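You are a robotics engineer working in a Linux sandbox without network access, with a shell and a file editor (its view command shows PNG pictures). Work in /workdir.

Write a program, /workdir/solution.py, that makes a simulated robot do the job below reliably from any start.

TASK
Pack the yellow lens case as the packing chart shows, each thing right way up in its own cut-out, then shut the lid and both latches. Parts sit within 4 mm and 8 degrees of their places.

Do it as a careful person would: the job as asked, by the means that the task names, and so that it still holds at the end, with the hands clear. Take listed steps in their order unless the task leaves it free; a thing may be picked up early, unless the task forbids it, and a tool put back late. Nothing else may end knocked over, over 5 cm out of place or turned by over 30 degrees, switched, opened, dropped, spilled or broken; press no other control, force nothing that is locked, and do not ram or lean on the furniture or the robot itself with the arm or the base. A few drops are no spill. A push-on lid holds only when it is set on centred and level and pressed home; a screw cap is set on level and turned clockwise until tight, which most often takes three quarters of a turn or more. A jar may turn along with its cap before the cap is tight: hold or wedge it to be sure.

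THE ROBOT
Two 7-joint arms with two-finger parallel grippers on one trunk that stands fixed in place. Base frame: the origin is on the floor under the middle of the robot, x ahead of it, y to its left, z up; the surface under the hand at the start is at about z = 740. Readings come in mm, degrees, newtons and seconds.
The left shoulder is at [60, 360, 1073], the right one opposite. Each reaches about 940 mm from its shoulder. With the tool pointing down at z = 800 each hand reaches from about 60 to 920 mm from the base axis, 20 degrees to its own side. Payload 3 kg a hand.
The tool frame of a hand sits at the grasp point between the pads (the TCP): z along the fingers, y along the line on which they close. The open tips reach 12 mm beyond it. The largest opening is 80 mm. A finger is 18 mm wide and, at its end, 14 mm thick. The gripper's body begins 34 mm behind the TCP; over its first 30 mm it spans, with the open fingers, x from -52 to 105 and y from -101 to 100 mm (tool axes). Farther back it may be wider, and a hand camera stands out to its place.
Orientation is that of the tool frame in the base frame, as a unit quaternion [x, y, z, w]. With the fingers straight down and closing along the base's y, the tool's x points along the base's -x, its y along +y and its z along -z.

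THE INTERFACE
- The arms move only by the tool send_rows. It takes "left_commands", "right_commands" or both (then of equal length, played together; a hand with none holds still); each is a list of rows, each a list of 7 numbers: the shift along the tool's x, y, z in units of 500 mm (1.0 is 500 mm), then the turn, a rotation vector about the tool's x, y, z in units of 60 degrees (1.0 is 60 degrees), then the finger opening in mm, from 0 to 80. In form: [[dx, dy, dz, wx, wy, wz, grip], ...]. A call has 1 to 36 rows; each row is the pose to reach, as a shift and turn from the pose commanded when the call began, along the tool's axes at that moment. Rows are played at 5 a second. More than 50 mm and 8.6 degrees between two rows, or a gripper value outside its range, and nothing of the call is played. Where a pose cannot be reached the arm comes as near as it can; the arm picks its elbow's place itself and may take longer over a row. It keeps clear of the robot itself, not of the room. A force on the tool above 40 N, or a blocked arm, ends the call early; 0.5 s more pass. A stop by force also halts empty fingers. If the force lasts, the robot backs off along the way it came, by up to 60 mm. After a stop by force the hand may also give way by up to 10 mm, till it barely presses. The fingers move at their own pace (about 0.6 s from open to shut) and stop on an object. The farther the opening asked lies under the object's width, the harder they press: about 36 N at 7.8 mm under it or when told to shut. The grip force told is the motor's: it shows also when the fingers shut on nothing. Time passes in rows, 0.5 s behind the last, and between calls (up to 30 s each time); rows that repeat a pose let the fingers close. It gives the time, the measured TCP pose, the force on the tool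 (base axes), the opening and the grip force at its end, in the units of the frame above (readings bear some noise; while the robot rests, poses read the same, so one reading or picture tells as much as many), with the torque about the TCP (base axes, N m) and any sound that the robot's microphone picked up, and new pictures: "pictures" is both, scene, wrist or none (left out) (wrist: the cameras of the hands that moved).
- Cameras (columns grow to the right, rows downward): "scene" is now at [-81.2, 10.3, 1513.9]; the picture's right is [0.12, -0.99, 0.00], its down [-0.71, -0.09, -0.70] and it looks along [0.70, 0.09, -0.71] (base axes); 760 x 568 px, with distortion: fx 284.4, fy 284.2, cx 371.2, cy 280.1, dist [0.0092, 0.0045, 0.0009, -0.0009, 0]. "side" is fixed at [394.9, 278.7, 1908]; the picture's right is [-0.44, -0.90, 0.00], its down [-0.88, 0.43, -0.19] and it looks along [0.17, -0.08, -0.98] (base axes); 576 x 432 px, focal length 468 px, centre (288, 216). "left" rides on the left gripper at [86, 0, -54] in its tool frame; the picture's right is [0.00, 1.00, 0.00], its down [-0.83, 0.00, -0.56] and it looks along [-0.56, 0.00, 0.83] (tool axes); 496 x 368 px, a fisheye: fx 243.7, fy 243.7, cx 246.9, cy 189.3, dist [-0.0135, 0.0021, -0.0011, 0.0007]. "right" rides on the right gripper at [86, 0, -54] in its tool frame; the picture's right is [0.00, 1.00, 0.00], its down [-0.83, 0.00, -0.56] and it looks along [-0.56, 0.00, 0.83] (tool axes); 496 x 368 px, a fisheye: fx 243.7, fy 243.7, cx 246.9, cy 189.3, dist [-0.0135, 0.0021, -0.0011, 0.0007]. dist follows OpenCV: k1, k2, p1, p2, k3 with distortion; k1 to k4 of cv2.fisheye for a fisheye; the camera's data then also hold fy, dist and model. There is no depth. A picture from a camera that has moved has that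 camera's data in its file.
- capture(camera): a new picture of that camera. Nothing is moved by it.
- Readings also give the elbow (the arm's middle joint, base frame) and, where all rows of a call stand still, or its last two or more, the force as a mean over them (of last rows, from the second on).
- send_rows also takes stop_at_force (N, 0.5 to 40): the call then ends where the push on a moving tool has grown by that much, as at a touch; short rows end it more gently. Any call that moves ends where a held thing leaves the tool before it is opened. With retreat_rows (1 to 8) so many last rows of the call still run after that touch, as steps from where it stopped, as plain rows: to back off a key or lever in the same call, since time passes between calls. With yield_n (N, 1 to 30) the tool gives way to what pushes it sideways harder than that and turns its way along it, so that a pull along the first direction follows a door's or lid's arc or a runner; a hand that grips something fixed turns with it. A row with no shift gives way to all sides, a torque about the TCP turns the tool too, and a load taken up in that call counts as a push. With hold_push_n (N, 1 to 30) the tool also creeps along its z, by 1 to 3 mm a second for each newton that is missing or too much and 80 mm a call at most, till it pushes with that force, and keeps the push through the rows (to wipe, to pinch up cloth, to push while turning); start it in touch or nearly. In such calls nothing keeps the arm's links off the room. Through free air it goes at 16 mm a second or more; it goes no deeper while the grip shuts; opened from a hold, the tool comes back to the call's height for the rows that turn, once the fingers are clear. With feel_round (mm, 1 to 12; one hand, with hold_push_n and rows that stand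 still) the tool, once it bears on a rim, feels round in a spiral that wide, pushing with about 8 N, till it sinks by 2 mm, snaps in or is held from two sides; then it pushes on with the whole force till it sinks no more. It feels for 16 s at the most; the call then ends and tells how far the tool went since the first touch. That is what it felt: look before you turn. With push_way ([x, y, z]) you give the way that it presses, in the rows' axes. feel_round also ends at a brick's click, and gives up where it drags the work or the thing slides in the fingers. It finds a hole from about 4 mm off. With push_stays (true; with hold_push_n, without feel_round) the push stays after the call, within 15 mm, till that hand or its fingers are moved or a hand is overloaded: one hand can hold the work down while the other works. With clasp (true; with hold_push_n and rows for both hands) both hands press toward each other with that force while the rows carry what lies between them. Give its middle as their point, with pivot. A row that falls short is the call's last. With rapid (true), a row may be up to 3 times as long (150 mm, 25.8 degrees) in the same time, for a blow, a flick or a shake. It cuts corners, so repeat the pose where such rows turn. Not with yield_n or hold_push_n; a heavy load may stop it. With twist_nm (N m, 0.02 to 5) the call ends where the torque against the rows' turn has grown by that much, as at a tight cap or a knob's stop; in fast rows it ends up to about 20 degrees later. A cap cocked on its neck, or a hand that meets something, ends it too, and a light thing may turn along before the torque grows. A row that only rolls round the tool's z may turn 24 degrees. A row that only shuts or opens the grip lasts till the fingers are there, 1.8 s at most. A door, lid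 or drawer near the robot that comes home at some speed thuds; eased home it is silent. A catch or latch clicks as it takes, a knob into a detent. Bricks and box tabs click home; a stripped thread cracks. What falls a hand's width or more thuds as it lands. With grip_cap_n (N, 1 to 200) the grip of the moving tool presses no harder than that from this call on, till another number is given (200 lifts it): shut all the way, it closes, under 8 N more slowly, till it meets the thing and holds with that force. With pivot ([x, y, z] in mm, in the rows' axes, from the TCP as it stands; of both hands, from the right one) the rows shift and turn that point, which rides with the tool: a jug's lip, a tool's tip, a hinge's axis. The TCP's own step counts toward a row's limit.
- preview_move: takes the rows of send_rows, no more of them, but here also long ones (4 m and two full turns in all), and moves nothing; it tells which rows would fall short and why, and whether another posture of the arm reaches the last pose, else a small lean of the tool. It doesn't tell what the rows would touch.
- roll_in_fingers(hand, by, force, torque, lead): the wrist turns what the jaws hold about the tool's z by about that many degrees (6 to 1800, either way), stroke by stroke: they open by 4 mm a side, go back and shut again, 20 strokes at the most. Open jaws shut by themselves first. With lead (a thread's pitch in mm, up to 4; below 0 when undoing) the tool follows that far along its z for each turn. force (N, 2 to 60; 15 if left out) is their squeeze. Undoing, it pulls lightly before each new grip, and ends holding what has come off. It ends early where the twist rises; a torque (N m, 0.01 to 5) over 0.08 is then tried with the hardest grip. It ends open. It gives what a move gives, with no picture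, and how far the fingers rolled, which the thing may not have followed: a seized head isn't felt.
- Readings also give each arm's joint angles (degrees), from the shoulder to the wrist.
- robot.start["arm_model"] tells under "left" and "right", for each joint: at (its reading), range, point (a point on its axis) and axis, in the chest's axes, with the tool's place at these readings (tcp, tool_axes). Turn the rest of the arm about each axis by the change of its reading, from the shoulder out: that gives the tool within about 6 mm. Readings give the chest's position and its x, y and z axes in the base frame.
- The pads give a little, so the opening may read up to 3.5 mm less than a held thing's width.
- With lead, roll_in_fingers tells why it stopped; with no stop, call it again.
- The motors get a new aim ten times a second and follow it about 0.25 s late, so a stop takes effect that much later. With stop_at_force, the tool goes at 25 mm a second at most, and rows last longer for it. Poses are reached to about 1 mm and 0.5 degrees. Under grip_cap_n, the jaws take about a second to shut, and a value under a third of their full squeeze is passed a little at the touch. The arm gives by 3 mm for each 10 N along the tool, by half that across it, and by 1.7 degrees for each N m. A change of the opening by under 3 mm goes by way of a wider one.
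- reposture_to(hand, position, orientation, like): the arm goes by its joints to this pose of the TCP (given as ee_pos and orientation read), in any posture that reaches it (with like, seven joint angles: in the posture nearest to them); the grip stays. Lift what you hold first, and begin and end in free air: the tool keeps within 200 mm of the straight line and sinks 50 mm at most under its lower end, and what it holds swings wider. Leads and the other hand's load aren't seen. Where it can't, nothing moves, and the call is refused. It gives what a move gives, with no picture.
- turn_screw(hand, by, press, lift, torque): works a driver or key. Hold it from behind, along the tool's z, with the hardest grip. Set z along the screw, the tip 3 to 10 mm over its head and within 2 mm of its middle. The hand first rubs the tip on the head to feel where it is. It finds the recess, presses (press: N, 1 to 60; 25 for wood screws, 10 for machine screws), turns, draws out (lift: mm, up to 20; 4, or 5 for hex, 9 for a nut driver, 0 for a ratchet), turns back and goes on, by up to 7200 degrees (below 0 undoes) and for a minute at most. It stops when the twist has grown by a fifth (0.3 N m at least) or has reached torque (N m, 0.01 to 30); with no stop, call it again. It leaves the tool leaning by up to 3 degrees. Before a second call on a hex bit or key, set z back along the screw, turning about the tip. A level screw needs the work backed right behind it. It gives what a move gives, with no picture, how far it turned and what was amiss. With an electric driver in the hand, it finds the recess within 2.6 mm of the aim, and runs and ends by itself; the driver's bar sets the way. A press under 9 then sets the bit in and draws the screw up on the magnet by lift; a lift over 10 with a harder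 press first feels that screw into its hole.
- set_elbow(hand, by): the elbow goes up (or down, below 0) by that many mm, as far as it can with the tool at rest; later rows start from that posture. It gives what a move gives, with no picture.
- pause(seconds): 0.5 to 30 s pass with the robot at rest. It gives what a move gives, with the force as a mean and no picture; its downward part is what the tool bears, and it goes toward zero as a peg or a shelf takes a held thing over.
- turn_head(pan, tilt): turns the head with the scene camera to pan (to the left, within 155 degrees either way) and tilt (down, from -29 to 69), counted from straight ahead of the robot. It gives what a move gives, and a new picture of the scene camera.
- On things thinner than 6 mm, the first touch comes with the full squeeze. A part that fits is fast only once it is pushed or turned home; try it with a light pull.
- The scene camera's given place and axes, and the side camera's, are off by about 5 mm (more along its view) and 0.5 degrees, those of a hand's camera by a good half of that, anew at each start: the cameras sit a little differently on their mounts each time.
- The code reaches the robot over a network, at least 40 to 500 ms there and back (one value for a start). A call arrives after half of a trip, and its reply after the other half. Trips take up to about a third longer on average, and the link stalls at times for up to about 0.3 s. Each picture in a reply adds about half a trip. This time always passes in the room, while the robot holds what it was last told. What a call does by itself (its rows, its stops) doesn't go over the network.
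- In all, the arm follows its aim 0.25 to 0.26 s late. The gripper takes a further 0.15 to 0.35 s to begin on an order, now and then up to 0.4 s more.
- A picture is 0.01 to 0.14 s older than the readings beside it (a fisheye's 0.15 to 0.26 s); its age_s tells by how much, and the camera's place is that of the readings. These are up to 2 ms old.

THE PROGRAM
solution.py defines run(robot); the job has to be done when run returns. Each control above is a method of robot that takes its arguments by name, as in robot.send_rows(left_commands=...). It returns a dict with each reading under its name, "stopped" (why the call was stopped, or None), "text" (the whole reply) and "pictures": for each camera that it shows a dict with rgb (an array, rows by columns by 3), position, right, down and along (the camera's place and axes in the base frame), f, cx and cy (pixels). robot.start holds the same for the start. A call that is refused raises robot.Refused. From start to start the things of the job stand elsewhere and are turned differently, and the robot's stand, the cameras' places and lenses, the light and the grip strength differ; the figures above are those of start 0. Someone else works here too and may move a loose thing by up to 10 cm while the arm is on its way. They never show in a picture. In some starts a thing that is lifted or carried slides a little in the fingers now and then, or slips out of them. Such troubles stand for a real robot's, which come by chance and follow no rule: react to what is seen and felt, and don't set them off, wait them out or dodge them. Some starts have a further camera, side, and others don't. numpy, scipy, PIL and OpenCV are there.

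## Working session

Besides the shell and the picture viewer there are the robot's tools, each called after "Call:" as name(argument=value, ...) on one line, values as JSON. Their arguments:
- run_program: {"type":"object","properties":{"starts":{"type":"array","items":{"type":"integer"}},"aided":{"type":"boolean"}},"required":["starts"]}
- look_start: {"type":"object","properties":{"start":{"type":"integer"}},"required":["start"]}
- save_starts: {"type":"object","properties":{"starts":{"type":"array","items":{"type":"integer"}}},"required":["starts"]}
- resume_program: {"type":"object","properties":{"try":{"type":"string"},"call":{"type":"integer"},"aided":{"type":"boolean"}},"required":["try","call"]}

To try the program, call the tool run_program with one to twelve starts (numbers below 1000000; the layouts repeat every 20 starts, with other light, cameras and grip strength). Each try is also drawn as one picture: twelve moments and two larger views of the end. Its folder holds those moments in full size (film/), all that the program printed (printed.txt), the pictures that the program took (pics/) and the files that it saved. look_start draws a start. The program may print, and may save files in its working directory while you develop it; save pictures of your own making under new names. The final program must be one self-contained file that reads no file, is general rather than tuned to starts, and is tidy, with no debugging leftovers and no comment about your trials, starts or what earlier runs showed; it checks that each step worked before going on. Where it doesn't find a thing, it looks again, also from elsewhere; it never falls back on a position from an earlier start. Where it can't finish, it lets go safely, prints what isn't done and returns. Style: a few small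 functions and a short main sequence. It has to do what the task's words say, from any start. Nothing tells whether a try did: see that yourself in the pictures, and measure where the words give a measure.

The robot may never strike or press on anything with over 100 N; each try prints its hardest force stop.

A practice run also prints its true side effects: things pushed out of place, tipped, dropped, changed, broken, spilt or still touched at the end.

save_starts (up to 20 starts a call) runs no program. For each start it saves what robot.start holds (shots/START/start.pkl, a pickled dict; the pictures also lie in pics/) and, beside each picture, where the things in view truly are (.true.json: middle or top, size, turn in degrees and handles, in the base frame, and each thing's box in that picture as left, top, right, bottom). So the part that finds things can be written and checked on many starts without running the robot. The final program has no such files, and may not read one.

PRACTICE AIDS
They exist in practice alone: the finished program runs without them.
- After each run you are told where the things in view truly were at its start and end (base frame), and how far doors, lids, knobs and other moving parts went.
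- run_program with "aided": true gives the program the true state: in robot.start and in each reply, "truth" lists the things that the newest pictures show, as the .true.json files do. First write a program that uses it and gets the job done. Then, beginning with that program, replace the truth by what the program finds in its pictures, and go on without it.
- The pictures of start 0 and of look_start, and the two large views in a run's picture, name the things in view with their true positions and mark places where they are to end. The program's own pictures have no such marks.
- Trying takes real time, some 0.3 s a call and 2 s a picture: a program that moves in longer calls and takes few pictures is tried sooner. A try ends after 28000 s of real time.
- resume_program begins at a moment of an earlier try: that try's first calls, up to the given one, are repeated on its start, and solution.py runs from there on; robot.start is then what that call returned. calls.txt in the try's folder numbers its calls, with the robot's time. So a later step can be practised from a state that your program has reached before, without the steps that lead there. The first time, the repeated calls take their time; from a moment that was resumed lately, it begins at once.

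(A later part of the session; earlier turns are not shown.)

```bash
cd /workdir && md5sum solution.py dev/solution_final030.py && wc -l solution.py src/* && diff -r src /tmp/src_029 && echo same; cat dev/ed.py; cat dev/build.py
```

```text
1f25d851565837fc87424060be1f65d6  solution.py
1f25d851565837fc87424060be1f65d6  dev/solution_final030.py
  1831 solution.py
   113 src/1_geometry.py
   217 src/2_models.py
   258 src/3_vision.py
   189 src/4_arm.py
   216 src/5_scene.py
   286 src/7_plan.py
   571 src/8_steps.py
  3681 total
same
def sub(f,a,b):
    f='/workdir/src/'+f; s=open(f).read(); assert s.count(a)==1,(f,s.count(a),a); open(f,'w').write(s.replace(a,b))
def between(f,a,b,new):
    f='/workdir/src/'+f; s=open(f).read(); i=s.index(a); j=s.index(b,i) if b else len(s); open(f,'w').write(s[:i]+new+s[j:])
G,M,V,A,S,P,T='1_geometry.py','2_models.py','3_vision.py','4_arm.py','5_scene.py','7_plan.py','8_steps.py'
"""build.py dev|final [extra.py]: writes /workdir/solution.py"""
import glob,re,sys
src=''.join(open(f).read() for f in sorted(glob.glob('/workdir/src/[0-9]_*.py')))
if sys.argv[1]=='dev':
    src+=''.join(open(f).read() for f in sys.argv[2:])+open('/workdir/dev/harness.py').read()
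else:
    src=re.sub(r'(?m)^ *note\(.*\n','',src)
open('/workdir/solution.py','w').write(src)
compile(src,'solution.py','exec'); print(src.count('\n'),'lines')
```

```bash
cd /workdir && cat src/8_steps.py
```

```text
# ----------------------------------------------------------------------------------- looking

# Tool poses of the left hand for pictures, as (place, yaw, tilt) in the case's frame; the right one's are mirrored.
CASE_VIEWS = (((-40, 20, 200), 0, 10), ((-40, 30, 190), -110, 25), ((-50, 0, 200), 45, -5))
TABLE_VIEWS = ((((-20, 320, 310), 0, 15), ((160, 220, 320), -120, 0)),
               (((-90, 60, 260), 0, 25), ((110, 400, 320), -60, 20)),
               (((260, 130, 330), -90, 15), ((-110, 330, 220), 30, 20)))
FRONT_VIEWS = (((-130, 0, 200), 0, 0),)


class Job:
    """The robot's two arms at work in the scene."""

    def __init__(self, robot):
        self.robot, self.scene = robot, Scene()
        self.arms = [Arm(robot, "left"), Arm(robot, "right")]
        self.busy = set(self.arms)

    def other(self, arm):
        return self.arms[arm is self.arms[0]]

    def handiest(self):
        return sorted(self.arms, key=lambda arm: arm not in self.busy)

    def nearest(self, pose):
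        return self.arms[int((pose - self.scene.table)[1, 3] < 0)]

    def set_table(self, pose):
        """The table lies round the case's first place, and each arm rests beside it."""
        self.scene.table = self.scene.case = pose
        for arm in self.arms:
            arm.rest = tool((arm.shoulder[0] + 360, pose[1, 3] + arm.sign * 420, pose[2, 3] + 330))
            self.other(arm).fence = np.linspace(arm.shoulder, arm.rest[:3, 3], 6)[:, :2]

    def park(self, arm):
        if arm in self.busy:
            arm.swing(route(self.scene, arm, arm.rest, self.scene.obstacles()))
            self.busy.discard(arm)

    def travel(self, arm, goal):
        if not self.scene.holder:
            self.park(self.other(arm))
        self.busy.add(arm)
        arm.swing(route(self.scene, arm, goal, self.scene.obstacles()))

    def look_from(self, arm, poses):
        """A picture from the first of these poses that is free and in reach, as a list of one or none."""
        solids = self.scene.obstacles()
        for opening in (arm.reading("grip_width"), 80):
            if len(poses):
                poses = poses[arm.posture(poses)[0] & (solids.gaps(*arm.balls(poses, opening)).min(0) > 8)]
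        if not len(poses):
            return []
        self.travel(arm, poses[0])
        if not arm.load and arm.opening < 45:
            arm.grip(80)
        view = arm.look()
        view.blinds += arm.load.solids(arm.pose()) if arm.load else []
        return [view]

    def tour(self, arm, stops):
        """Pictures from these stops, or from as near to them as the arm comes."""
        views = []
        for (x, y, z), yaw, tilt in stops:
            pose = self.scene.case @ tool((x, arm.sign * y, z), arm.sign * yaw, tilt)
            outward = unit((pose[:3, 3] - arm.shoulder) * (1, 1, 0))
            views += self.look_from(arm, np.array([shifted(pose, outward * by + Z * up) for up in (0, 80)
                                                   for by in sorted(range(-200, 201, 20), key=abs)]))
        return views

    def look_round(self, pose, distances):
        """Pictures of a spot from those sides from which nothing hides it."""
        arm, views = self.nearest(pose), []
        for yaw in (70, 0, -70, -140):
            poses = np.array([tool(pose[:3, 3], arm.sign * (yaw + turn), tilt) @ frame(-Z * back) for back in distances
                              for turn in (0, 25, -25) for tilt in (0, -15, 15, -30, 30)])
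            hidden = Solids(self.scene.solids()).hide(apply(poses, CAMERA[None])[:, 0], pose[:3, 3])
            views += self.look_from(arm, poses[~hidden])
        return views


def find_case(job):
    """Finds the case roughly, then from close by, which also corrects the hand cameras' mounts. Gives the pictures."""
    scene = job.scene
    views = [View(picture, np.zeros(6)) for picture in job.robot.start["pictures"].values()]
    pans = [0, 25, -25]
    while not scene.find_case(views):
        if not pans:
            raise Trouble("the case is not to be seen")
        views = [View(job.robot.turn_head(pan=pans.pop(0), tilt=50)["pictures"]["scene"], np.zeros(6))]
    job.set_table(scene.case)
    for arm in job.arms:
        arm.move(scene.at_height(arm.aim, max(340, scene.height(arm.aim))))
    for _ in range(3):
        views = [view for arm in job.handiest() for view in job.tour(arm, CASE_VIEWS)]
        for arm in job.arms:
            arm.mount[:] = 0
        scene.find_case(views)
        pose, quality = follow(CASE, scene.case, views, slack=(10, 10, 0.2, 1e-3, 1e-3, 5),
                               reaches=(8, 4, 2, 1, 1), calibrate=True)
        note("case", quality, pose[:3, 3], turn_of(pose), [arm.mount for arm in job.arms])
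        if quality > 0.6:
            job.set_table(pose)
            return views
    raise Trouble("the case does not show clearly")


def check_case(job):
    """Looks at the case from close by, and finds it anew if it or its lid has moved. Gives the pictures."""
    scene = job.scene
    views = job.tour(job.handiest()[0], CASE_VIEWS if scene.lid else FRONT_VIEWS)
    if scene.follow_case(views) < 0.5:
        views += job.tour(job.handiest()[0], FRONT_VIEWS if scene.lid else CASE_VIEWS)
        before = scene.case, scene.lid
        if not scene.find_case(views) or scene.follow_case(views) < 0.45:
            scene.case, scene.lid = before
            raise Trouble("the case does not show clearly")
    return views


def survey(job, views):
    """Looks over the table, from more and more places, till the chart and all things are found."""
    scene = job.scene
    for stops in TABLE_VIEWS:
        views += [view for arm in job.handiest() for view in job.tour(arm, stops)]
        if scene.board is None:
            scene.find_board(views)
        scene.find_standing(views)
        if not scene.missing() and scene.board is not None:
            return


def examine(job, thing, least):
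    """Finds out from close by just how a thing lies, which may be in its cut-out. Gives the pictures."""
    scene, seat = job.scene, job.scene.seat(thing)
    views = job.look_round(thing.pose, (140, 200, 280))
    if not views:
        thing.pose = None
        return []
    seating = distance(thing.pose, seat) < 30 and scene.seating(thing, views)
    scene.find_anyhow(thing, views, max(least, seating + 0.1), thing.pose)
    if seating and (thing.pose is None or thing.pose[2, 2] > 0.98):
        thing.pose, thing.packed = seat, True
    return views


def locate(job):
    """Looks for the things that have been moved or have fallen: where they were lost, on the case, then all over
    the table. What is not found is put off till the other things are out of the way."""
    scene = job.scene
    spots = [thing.lost_at for thing in scene.missing() if thing.lost_at is not None]
    views = (job.look_round(scene.at_height(spots[0], 30), (240, 310, 180)) if spots else []) + check_case(job)
    scene.follow_things(views)
    for stops in ((), *TABLE_VIEWS):
        if not scene.missing() or not scene.lid:
            return
        views += [view for arm in job.handiest() for view in job.tour(arm, stops)]
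        for thing in scene.missing():
            if scene.seating(thing, views):
                thing.pose = scene.seat(thing)
            else:
                scene.find_anyhow(thing, views, 0.35)
            if thing.pose is not None:
                views += examine(job, thing, 0.45 if stops is TABLE_VIEWS[-1] else 0.56)
    lost = scene.missing()
    for thing in lost:
        thing.put_off = True
    if lost:
        raise Trouble("not found: " + ", ".join(thing.name for thing in lost))


# ----------------------------------------------------------------------------------- packing

def close_in(scene, arm, thing, path):
    """Follows the path toward a thing and makes sure, as far as it shows, that it is still there."""
    touched = arm.send(path, stop_at_force=4) and distance(arm.pose(), path[-1]) > 4
    shape, views = scene.looks(thing), [arm.look()]
    solids = scene.solids(thing, foam=RIM if scene.height(thing.pose) > RIM else FOAM)
    pose, quality = follow(shape, thing.pose, views, solids, (4, 4, 1e-3, 1e-3, 1e-3, 5), reaches=(4, 2, 1))
    note("near", thing.name, quality, (pose - thing.pose)[:3, 3], bool(touched), likeness(shape, thing.pose[None], views, solids)[1][0])
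    if not touched and quality > 0.25 and distance(pose, thing.pose) < 5:
        thing.pose = pose
    elif touched or thing.setbacks < 2 and likeness(shape, thing.pose[None], views, solids)[1][0] > 0.05:
        thing.lose()
        raise Trouble(f"the {thing.name} is not where it was")


def take(job, plan):
    """Grips the thing and lifts it. Gives the way down that suits the grasp."""
    scene, arm, thing = job.scene, plan.arm, plan.load.thing
    job.travel(arm, plan.pick.keys[-1])
    scene.follow_things([arm.look()])
    plan = not scene.missing() and plan_move(scene, thing, plan.places, [arm], plan.cost + 15, plan.pick.keys[0])
    if not plan:
        raise Trouble(f"things have moved near the {thing.name}")
    keys, grasp = plan.pick.keys, inverse(thing.pose) @ plan.pick.keys[0]
    if angle_between(arm.aim, keys[-1]) > 8 or distance(arm.aim, keys[-1]) > 8:
        job.travel(arm, keys[-1])
    arm.opening, arm.retreat = plan.pick.opening, keys[1:]
    path = arm.line([arm.aim, *keys[::-1]], 4, 2)[1:]
    close_in(scene, arm, thing, path[:-10])
    close_in(scene, arm, thing, thing.pose @ grasp @ inverse(keys[0]) @ path[-10:])
    arm.settle(thing.pose @ grasp, 1.5)
    width = arm.grip(0, grip_cap_n=30)
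    note("width", width, plan.load.width)
    aimed, span = thing.pose @ grasp, np.ptp(apply(inverse(grasp), thing.shape.surface)[:, 1])
    thing.lose()
    if not plan.load.width - 7 < width < max(span, plan.load.width) + 3:
        raise Trouble(f"the fingers did not close on the {thing.name}")
    arm.load = plan.load
    arm.load.held[[0, 2], 3] = (inverse(arm.pose()) @ aimed @ arm.load.held)[[0, 2], 3]
    arm.move(*way_up(scene, arm, keys), step=20)
    arm.retreat = []
    if arm.reading("grip_width") > plan.load.width + 3:
        set_down(job, arm)
        raise Trouble(f"the {thing.name} sat askew in the fingers")
    return plan.place


def check_load(scene, arm):
    """Looks at the held thing, which may have slid along the pads or turned on them.
    Tells whether the case shows in its place."""
    load, view, hand = arm.load, arm.look(), arm.pose()
    if not arm.holds():
        raise Trouble(f"the {load.thing.name} has slipped out")
    shape, pose = load.thing.shape, hand @ load.held
    sunk = follow(shape, pose, [view], (), (0.5, 0.5, 8, 0.5, 0.5, 0.5), axes=np.eye(3))
    turned = follow(shape, pose, [view], (), (8, 0.5, 8, 1, 15, 1), axes=hand[:3, :3])
    seen, quality = turned if sunk[1] < min(0.55, turned[1] - 0.15) else sunk
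    note("held", load.thing.name, quality, (seen - pose)[:3, 3], turn_of(seen @ inverse(pose)), sunk[1], turned[1])
    if quality > 0.4 and (distance(seen, pose) > 2.5 or angle_between(seen, pose) > 2.5):
        load.held = inverse(hand) @ seen
    view.blinds += load.solids(hand)
    return scene.follow_case([view]) > 0.3


def lower(scene, arm, way, places):
    """Lowers the held thing into its cut-out or onto one of the places. Gives its pose there."""
    load, keys, brim = arm.load, way.keys, 0 if places else FOAM

    def foot(pose):
        return apply(pose, load.points())[:, 2].min() - scene.case[2, 3]

    planned = foot(keys[0])
    if arm.feel(*keys[-2:0:-1], shifted(keys[0], Z * (brim + 14 - planned))):
        raise Trouble(f"the {load.thing.name} did not come down freely")
    if not check_load(scene, arm) and not places:
        raise Trouble("the case is not where it was")
    goal = min(release_poses(scene, load, places),
               key=lambda pose: distance(pose, arm.aim) + angle_between(pose, arm.aim))
    above = shifted(goal, Z * (brim + 4 - foot(goal)))
    arm.move(above)
    arm.settle(above)
    arm.feel(shifted(arm.aim, (goal - above)[:3, 3] - Z), force=4, step=3)
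    note("in", foot(arm.pose()), foot(goal), planned, bool(arm.reply["stopped"]))
    if not places and arm.holds() and foot(arm.pose()) > min(planned + 4, FOAM - 3):
        arm.press([arm.aim] * 2, 6, feel_round=4)
        note("felt", foot(arm.pose()), (arm.pose() - goal)[:2, 3])
    if not arm.holds() or foot(arm.pose()) > min(planned + 8, FOAM - 2):
        raise Trouble(f"the {load.thing.name} did not come to rest in its place")
    return goal @ load.held


def put(job, arm, way, places):
    """Carries the held thing to its cut-out or to one of the places, lets go of it there and checks how it stands."""
    scene, thing = job.scene, arm.load.thing
    job.travel(arm, way.keys[-1])
    arm.retreat = way.keys[-1:]
    pose = lower(scene, arm, way, places)
    arm.grip(way.opening)
    arm.load, thing.lost_at = None, pose
    arm.move(*[shifted(arm.aim, (key - way.keys[0])[:3, 3]) for key in way.keys[1:]], step=20)
    arm.retreat = []
    view = arm.look()
    if places:
        pose, quality = follow(thing.shape, pose, [view], scene.solids(thing))
        note("stands", quality)
        thing.pose = pose if quality > 0.55 else None
    else:
        thing.packed = True
        scene.follow_case([view])
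        thing.packed = scene.seating(thing, [view]) > 0


def carry(job, plan):
    note("plan", plan.load.thing.name, plan, len(plan.places), plan.places[0][2, 2] if plan.places else "")
    try:
        put(job, plan.arm, take(job, plan), plan.places)
    except Trouble:
        plan.load.thing.setbacks += 1
        raise


def deliver(job, arm):
    """Goes on with a thing that is still in the hand: into its cut-out if that may yet work, else onto the table."""
    scene, load, thing = job.scene, arm.load, arm.load.thing
    thing.setbacks += 1
    check_load(scene, arm)
    check_case(job)
    way = thing.setbacks % 3 and way_down(scene, arm, load, [], scene.obstacles())
    places = [] if way else free_places(scene, job.arms, thing, UPRIGHT, [], arm.aim)
    way = way or places and way_down(scene, arm, load, places, scene.obstacles())
    if way:
        put(job, arm, way, places)
    else:
        set_down(job, arm)


def set_down(job, arm):
    """Lowers the held thing onto a free spot of the table, whichever way up it is, and lets go."""
    scene, thing = job.scene, arm.load.thing
    spots = free_spots(scene, thing, arm.aim)[:40]
    poses = np.array([shifted(arm.aim, spot + 180 * Z - arm.aim[:3, 3]) for spot in spots])
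    with suppress(Trouble):
        job.travel(arm, poses[arm.posture(poses)[0].argmax()])
    arm.retreat = [arm.aim]
    if arm.holds():
        arm.feel(scene.at_height(arm.aim, 0))
    thing.lost_at = arm.aim
    let_go(arm, min(80, arm.reading("grip_width") + 12))


def drag(job, thing, plan):
    """Presses lightly on a thing that is too hemmed in to be gripped, and draws it out."""
    arm, keys = plan
    note("drag", thing.name, (keys[2] - keys[1])[:3, 3])
    job.travel(arm, keys[0])
    arm.grip(0)
    arm.retreat = keys[:1]
    thing.lose(keys[2])
    thing.setbacks += 1
    if arm.feel(shifted(keys[1], -5 * Z), force=2):
        arm.press(arm.line([arm.aim, shifted(arm.aim, (keys[2] - keys[1])[:3, 3])], 5)[1:], 4)
    arm.move(job.scene.at_height(arm.aim, HOVER + 30), step=20)
    arm.retreat = []


def with_lid_ajar(job, thing, planner, step):
    """One hand holds the lid ajar while the other one takes a step behind it. Tells whether there is a way."""
    scene, first = job.scene, job.nearest(thing.pose)
    for (angle, limit), worker in itertools.product(((40, 15), (26, 20), (14, 60)), (first, job.other(first))):
        with suppress(Trouble):
            holder, poses = arc(job, [job.other(worker)], tab_at, range(LID_OPEN, angle - 1, -2), HOLDING_TILTS)
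            scene.lid, scene.holder = angle, holder.solids(poses[-1])
            plan = planner([worker], limit)
            scene.lid, scene.holder = LID_OPEN, []
            if plan:
                break
    else:
        return False
    pinch(job, holder, poses[0], TAB_WIDTH)
    try:
        lead(holder, poses)
        scene.lid, scene.holder = angle, holder.solids(poses[-1])
        step(plan)
    finally:
        back_off(worker)
        job.park(worker)
        scene.lid, scene.holder = LID_OPEN, []
        lead(holder, poses[np.argmin([distance(pose, holder.aim) for pose in poses])::-1])
        let_go(holder, 80)
    check_case(job)
    return True


def attempt(job, thing, planners, step):
    """Takes the step with the first plan that is found, if need be with the lid ajar. Tells whether there was one."""
    tried = []
    for planner in planners:
        plan = planner(job.arms)
        if plan:
            step(plan)
            return True
        tried.append(planner)
    near_lid = (thing.pose - job.scene.case)[0, 3] > 50
    return near_lid and any(with_lid_ajar(job, thing, planner, step) for planner in tried)


def restand(job, thing):
    return attempt(job, thing, restand_planners(job.scene, job.arms, thing), partial(carry, job))


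def drag_clear(job, thing):
    planner = partial(plan_drag, job.scene, thing)
    return thing.setbacks < 15 and attempt(job, thing, [planner], partial(drag, job, thing))


def pack_next(job):
    """Packs the first thing that can go straight in; else brings one to a place from which it can.
    Whatever has fallen comes first, above all what lies on the case."""
    scene, things = job.scene, sorted(job.scene.found(), key=lambda thing: thing.setbacks // 3)
    on_case = [thing for thing in things if scene.height(thing.pose) > 50]
    fallen = [thing for thing in things if not thing.is_upright() and thing.setbacks < 3]
    for group in (on_case, fallen, things):
        for limit, thing in itertools.product((25, 40), group):
            plan = plan_move(scene, thing, [], job.arms, limit)
            if plan:
                return carry(job, plan)
        if any(restand(job, thing) for thing in group):
            return None
        if group is not fallen and any(drag_clear(job, thing) for thing in group):
            return None
        for thing in group:
            thing.setbacks += 3
    for thing in things:
        thing.lose()
    raise Trouble("no way to take: " + ", ".join(thing.name for thing in things))


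def pack(job):
    """Takes the next step in packing. Tells whether all things have been seen in their cut-outs."""
    scene, carriers = job.scene, [arm for arm in job.arms if arm.load]
    if carriers:
        deliver(job, carriers[0])
    elif not scene.lid:
        check_case(job)
        swing_lid(job, LID_OPEN)
    elif scene.missing():
        locate(job)
    elif scene.found():
        pack_next(job)
    else:
        views = check_case(job)
        for thing in scene.things:
            thing.put_off = False
            if thing.packed and scene.lid and not scene.seating(thing, views):
                thing.lose(scene.seat(thing))
        return not scene.loose()
    return False


# --------------------------------------------------------------------------- lid and latches

# The tool's tilts at the two ends of an arc, best first.
CLOSING_TILTS = ((-20, 0), (-20, 10), (-10, 10), (-30, 0), (-30, -10), (-40, -10))
HOLDING_TILTS = ((-20, -30), (-20, -20), (-30, -30), (-20, -10), *CLOSING_TILTS)
LATCH_TILTS = ((-20, -10), (-10, -10), (-10, -4))
TAB_WIDTH, LATCH_WIDTH = 60, 36


def tab_at(angle):
    return apply(lid_frame(angle), TAB)


def arc(job, arms, spot, angles, tilts):
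    """An arm and its poses for leading a spot, given in the case's frame for each angle, along its arc."""
    for ends, arm in itertools.product(tilts, arms):
        poses = np.array([job.scene.case @ tool(spot(angle), 0, tilt)
                          for angle, tilt in zip(angles, np.linspace(*ends, len(angles)))])
        if arm.posture(np.array([*poses, poses[0] @ frame(-40 * Z), poses[-1] @ frame(-40 * Z)]))[0].all():
            return arm, poses
    raise Trouble("the case is out of reach")


def pinch(job, arm, pose, width):
    """Takes a part of the case lightly between the pads, on which it can then turn."""
    job.travel(arm, pose @ frame(-40 * Z))
    arm.grip(width + 20)
    arm.retreat = [arm.aim]
    if arm.feel(pose):
        raise Trouble("the hand touched the case")
    arm.settle(pose, 1.2)
    if abs(arm.grip(0, grip_cap_n=15) - width) > 5:
        raise Trouble("the fingers missed")


def lead(arm, poses):
    """Follows an arc from wherever the aim stands at its first pose."""
    stop = arm.send([shifted(pose, (arm.aim - poses[0])[:3, 3]) for pose in [*poses[1:], poses[-1]]])
    arm.retreat = [arm.aim @ frame(-40 * Z)]
    note("lead", stop, arm.reading("ft_force"), arm.reading("grip_width"))
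    if stop:
        raise Trouble(f"the {arm.side} arm stopped: {stop}")


def let_go(arm, opening):
    arm.grip(opening)
    arm.load = None
    arm.move(*arm.retreat, step=15)
    arm.retreat = []


def swing_lid(job, end):
    """Leads the lid by its tab to one end of its way, unless it is there. It is eased down onto the rim."""
    if job.scene.lid != end:
        arm, poses = arc(job, job.handiest(), tab_at, range(LID_OPEN, -1, -2), CLOSING_TILTS)
        pinch(job, arm, poses[-1 if end else 0], TAB_WIDTH)
        lead(arm, poses[::-1] if end else poses[:-4])
        if not end:
            arm.feel(shifted(arm.aim, (poses[-1] - poses[-5])[:3, 3]), force=10, step=1.5)
            note("eased", job.scene.height(arm.pose()), arm.reading("ft_force"), bool(arm.reply["stopped"]))
        job.scene.lid = end
        let_go(arm, 80)


def shut_latch(job, side):
    """Leads a latch up till it takes."""
    arm, poses = arc(job, job.handiest(), lambda angle: apply(latch_frame(side, angle), np.array([-6, 0, 52])),
                     range(LATCH_OPEN, 1, -4), LATCH_TILTS)
    pinch(job, arm, poses[0], LATCH_WIDTH)
    lead(arm, poses)
    job.scene.latched.add(side)
    let_go(arm, LATCH_WIDTH + 10)


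def shut(job):
    """Takes the next step in shutting the case. Tells whether the lid has been seen down with both latches up."""
    scene, views = job.scene, check_case(job)
    if scene.lid:
        swing_lid(job, 0)
        return False
    scene.read_latches(views)
    still_open = [side for side in LATCH_PIVOTS if side not in scene.latched]
    if still_open:
        shut_latch(job, still_open[0])
    return not still_open


# -------------------------------------------------------------------------------------- main

def back_off(arm):
    """Ends a step that went wrong: draws the hand back, with the thing in it if it still has one."""
    if arm.load and not arm.holds():
        arm.load.thing.lost_at, arm.load = arm.pose(), None
    if arm.opening == 0 and not arm.load:
        arm.grip(min(80, arm.reading("grip_width") + 12))
    keys = [key for key in arm.retreat if key[2, 3] > arm.aim[2, 3] - 2]
    if keys:
        arm.send(arm.line([arm.aim, *keys], 15)[1:])
    arm.retreat = []


def repeat(job, step, patience):
    """Repeats a step till it tells that its work is done. Gives up when the same trouble comes up too often."""
    troubles = []
    for _ in range(25 * patience):
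        try:
            if step(job):
                return True
        except (Trouble, job.robot.Refused, ValueError) as trouble:
            print(f"Setback: {trouble}.")
            troubles.append(str(trouble))
            for arm in job.arms:
                back_off(arm)
            if troubles.count(troubles[-1]) > patience or len(troubles) > 6 * patience:
                break
    return False


def look_about(job):
    survey(job, find_case(job))
    return True


def clear_hands(job):
    for arm in job.handiest() if job.scene.table is not None else ():
        if arm.load:
            set_down(job, arm)
        job.park(arm)
    return True


def run(robot):
    job = Job(robot)
    done = repeat(job, look_about, 1) and repeat(job, pack, 4) and repeat(job, shut, 2)
    repeat(job, clear_hands, 2)
    if done:
        print("The case is packed, and its lid and both latches are shut.")
    else:
        print("Not done:", *[f"packing the {thing.name};" for thing in job.scene.loose()],
              "shutting the lid and the latches." if job.scene.lid else "shutting both latches.")
```

```bash
cd /workdir && ls runs | tail -30; grep -H "^.*held " runs/*/printed.txt 2>/dev/null | wc -l; grep -H "held " runs/*/printed.txt | tail -3; cat dev/harness.py | head -60
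```

```text
028_start175
028_start176
028_start177
028_start178
028_start179
029_start180
029_start181
029_start182
029_start183
029_start184
029_start185
029_start186
029_start187
029_start188
029_start189
030_start190
030_start191
030_start192
030_start193
030_start194
030_start195
030_start196
030_start197
030_start198
030_start199
031_start176
031_start199
032_start199
033_start199
034_start199
49
runs/030_start197/printed.txt:Setback: the right arm stopped: stopped in row 7 (right hand): the held thing left the tool; the commanded pose is now the measured one.
runs/030_start197/printed.txt:Setback: the right arm stopped: stopped in row 7 (right hand): the held thing left the tool; the commanded pose is now the measured one.
runs/030_start197/printed.txt:Setback: the left arm stopped: stopped in row 7 (left hand): the held thing left the tool; the commanded pose is now the measured one.


# ---- development harness
import pickle, traceback, time as _time
np.set_printoptions(precision=1, suppress=True, linewidth=170)
_CAP = 2400
_LOG, _NOTES, _CLOCK = [], [], [0, 0.0]
def _fmt(a):
    if isinstance(a, (float, np.floating)): return '%.2f' % a
    if isinstance(a, Plan):
        f = lambda w: 'y%d t%d o%d n%d c%.0f' % (yaw_of(w.keys[0]), np.degrees(np.arctan2(w.keys[0][2, 0], -w.keys[0][2, 2])), w.opening, len(w.keys), w.cost)
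        return "c%.0f %s w%d pick[%s] place[%s]" % (a.cost, a.arm.side, a.load.width, f(a.pick), f(a.place))
    return str(a)
def note(*a):
    _NOTES.append('#%d %.0fs ' % tuple(_CLOCK) + ' '.join(map(_fmt, a)))
def _pack(r):
    r = dict(r)
    if r.get('pictures'):
        r['pictures'] = {k: dict(p, rgb=cv2.imencode('.png', p['rgb'])[1]) for k, p in r['pictures'].items()}
    return r
_JOBS, _init = [], Job.__init__
def _new(self, robot):
    _init(self, robot); _JOBS.append(self)
Job.__init__ = _new
def _state():
    if not _JOBS: return None
    job = _JOBS[-1]; sc = job.scene; l = lambda p: None if p is None else np.round(p, 6).tolist()
    return dict(case=l(sc.case), table=l(sc.table), board=l(sc.board), lid=sc.lid, latched=list(sc.latched), things=[(l(t.pose), bool(t.packed), t.setbacks) for t in sc.things],
                mounts=[l(a.mount) for a in job.arms], busy=[a in job.busy for a in job.arms], openings=[float(a.opening) for a in job.arms],
                loads=[a.load and (sc.things.index(a.load.thing), l(a.load.held), float(a.load.width)) for a in job.arms])
class _Spy:
    def __init__(s, robot):
        s._r, s.start, s.Refused = robot, robot.start, robot.Refused
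        _LOG.append(('start', {}, _pack(robot.start)))
    def __getattr__(s, name):
        def call(**kw):
            if _CLOCK[1] > _CAP: raise RuntimeError('practice time cap')
            try: r = getattr(s._r, name)(**kw)
            except s.Refused as e:
                note('REFUSED', name, kw, e); raise
            _LOG.append((name, kw, dict(_pack(r), state=_state()))); _CLOCK[0] += 1; _CLOCK[1] = r.get('clock', _CLOCK[1])
            for l in r.get('text', '').split('\n'):
                if 'heard' in l: note(l)
            if r.get('stopped') and 'as much as was asked' not in r['stopped'] and 'it sank and' not in r['stopped']: note('STOP', r['stopped'][:200])
            return r
        return call
_run = run
_print = print
def print(*a):
    note('PRINT', *a)
    if not str(a[0]).startswith('Setback'): _print(*a)
def run(robot):
    t = _time.process_time()
    try:
        _run(_Spy(robot))
    except Exception:
        print(traceback.format_exc()[-500:] if _CLOCK[1] <= _CAP else 'time cap')
    note('cpu', _time.process_time() - t)
    pickle.dump(_LOG, open('log.pkl', 'wb')); open('notes.txt', 'w').write('\n'.join(_NOTES) + '\n')
```

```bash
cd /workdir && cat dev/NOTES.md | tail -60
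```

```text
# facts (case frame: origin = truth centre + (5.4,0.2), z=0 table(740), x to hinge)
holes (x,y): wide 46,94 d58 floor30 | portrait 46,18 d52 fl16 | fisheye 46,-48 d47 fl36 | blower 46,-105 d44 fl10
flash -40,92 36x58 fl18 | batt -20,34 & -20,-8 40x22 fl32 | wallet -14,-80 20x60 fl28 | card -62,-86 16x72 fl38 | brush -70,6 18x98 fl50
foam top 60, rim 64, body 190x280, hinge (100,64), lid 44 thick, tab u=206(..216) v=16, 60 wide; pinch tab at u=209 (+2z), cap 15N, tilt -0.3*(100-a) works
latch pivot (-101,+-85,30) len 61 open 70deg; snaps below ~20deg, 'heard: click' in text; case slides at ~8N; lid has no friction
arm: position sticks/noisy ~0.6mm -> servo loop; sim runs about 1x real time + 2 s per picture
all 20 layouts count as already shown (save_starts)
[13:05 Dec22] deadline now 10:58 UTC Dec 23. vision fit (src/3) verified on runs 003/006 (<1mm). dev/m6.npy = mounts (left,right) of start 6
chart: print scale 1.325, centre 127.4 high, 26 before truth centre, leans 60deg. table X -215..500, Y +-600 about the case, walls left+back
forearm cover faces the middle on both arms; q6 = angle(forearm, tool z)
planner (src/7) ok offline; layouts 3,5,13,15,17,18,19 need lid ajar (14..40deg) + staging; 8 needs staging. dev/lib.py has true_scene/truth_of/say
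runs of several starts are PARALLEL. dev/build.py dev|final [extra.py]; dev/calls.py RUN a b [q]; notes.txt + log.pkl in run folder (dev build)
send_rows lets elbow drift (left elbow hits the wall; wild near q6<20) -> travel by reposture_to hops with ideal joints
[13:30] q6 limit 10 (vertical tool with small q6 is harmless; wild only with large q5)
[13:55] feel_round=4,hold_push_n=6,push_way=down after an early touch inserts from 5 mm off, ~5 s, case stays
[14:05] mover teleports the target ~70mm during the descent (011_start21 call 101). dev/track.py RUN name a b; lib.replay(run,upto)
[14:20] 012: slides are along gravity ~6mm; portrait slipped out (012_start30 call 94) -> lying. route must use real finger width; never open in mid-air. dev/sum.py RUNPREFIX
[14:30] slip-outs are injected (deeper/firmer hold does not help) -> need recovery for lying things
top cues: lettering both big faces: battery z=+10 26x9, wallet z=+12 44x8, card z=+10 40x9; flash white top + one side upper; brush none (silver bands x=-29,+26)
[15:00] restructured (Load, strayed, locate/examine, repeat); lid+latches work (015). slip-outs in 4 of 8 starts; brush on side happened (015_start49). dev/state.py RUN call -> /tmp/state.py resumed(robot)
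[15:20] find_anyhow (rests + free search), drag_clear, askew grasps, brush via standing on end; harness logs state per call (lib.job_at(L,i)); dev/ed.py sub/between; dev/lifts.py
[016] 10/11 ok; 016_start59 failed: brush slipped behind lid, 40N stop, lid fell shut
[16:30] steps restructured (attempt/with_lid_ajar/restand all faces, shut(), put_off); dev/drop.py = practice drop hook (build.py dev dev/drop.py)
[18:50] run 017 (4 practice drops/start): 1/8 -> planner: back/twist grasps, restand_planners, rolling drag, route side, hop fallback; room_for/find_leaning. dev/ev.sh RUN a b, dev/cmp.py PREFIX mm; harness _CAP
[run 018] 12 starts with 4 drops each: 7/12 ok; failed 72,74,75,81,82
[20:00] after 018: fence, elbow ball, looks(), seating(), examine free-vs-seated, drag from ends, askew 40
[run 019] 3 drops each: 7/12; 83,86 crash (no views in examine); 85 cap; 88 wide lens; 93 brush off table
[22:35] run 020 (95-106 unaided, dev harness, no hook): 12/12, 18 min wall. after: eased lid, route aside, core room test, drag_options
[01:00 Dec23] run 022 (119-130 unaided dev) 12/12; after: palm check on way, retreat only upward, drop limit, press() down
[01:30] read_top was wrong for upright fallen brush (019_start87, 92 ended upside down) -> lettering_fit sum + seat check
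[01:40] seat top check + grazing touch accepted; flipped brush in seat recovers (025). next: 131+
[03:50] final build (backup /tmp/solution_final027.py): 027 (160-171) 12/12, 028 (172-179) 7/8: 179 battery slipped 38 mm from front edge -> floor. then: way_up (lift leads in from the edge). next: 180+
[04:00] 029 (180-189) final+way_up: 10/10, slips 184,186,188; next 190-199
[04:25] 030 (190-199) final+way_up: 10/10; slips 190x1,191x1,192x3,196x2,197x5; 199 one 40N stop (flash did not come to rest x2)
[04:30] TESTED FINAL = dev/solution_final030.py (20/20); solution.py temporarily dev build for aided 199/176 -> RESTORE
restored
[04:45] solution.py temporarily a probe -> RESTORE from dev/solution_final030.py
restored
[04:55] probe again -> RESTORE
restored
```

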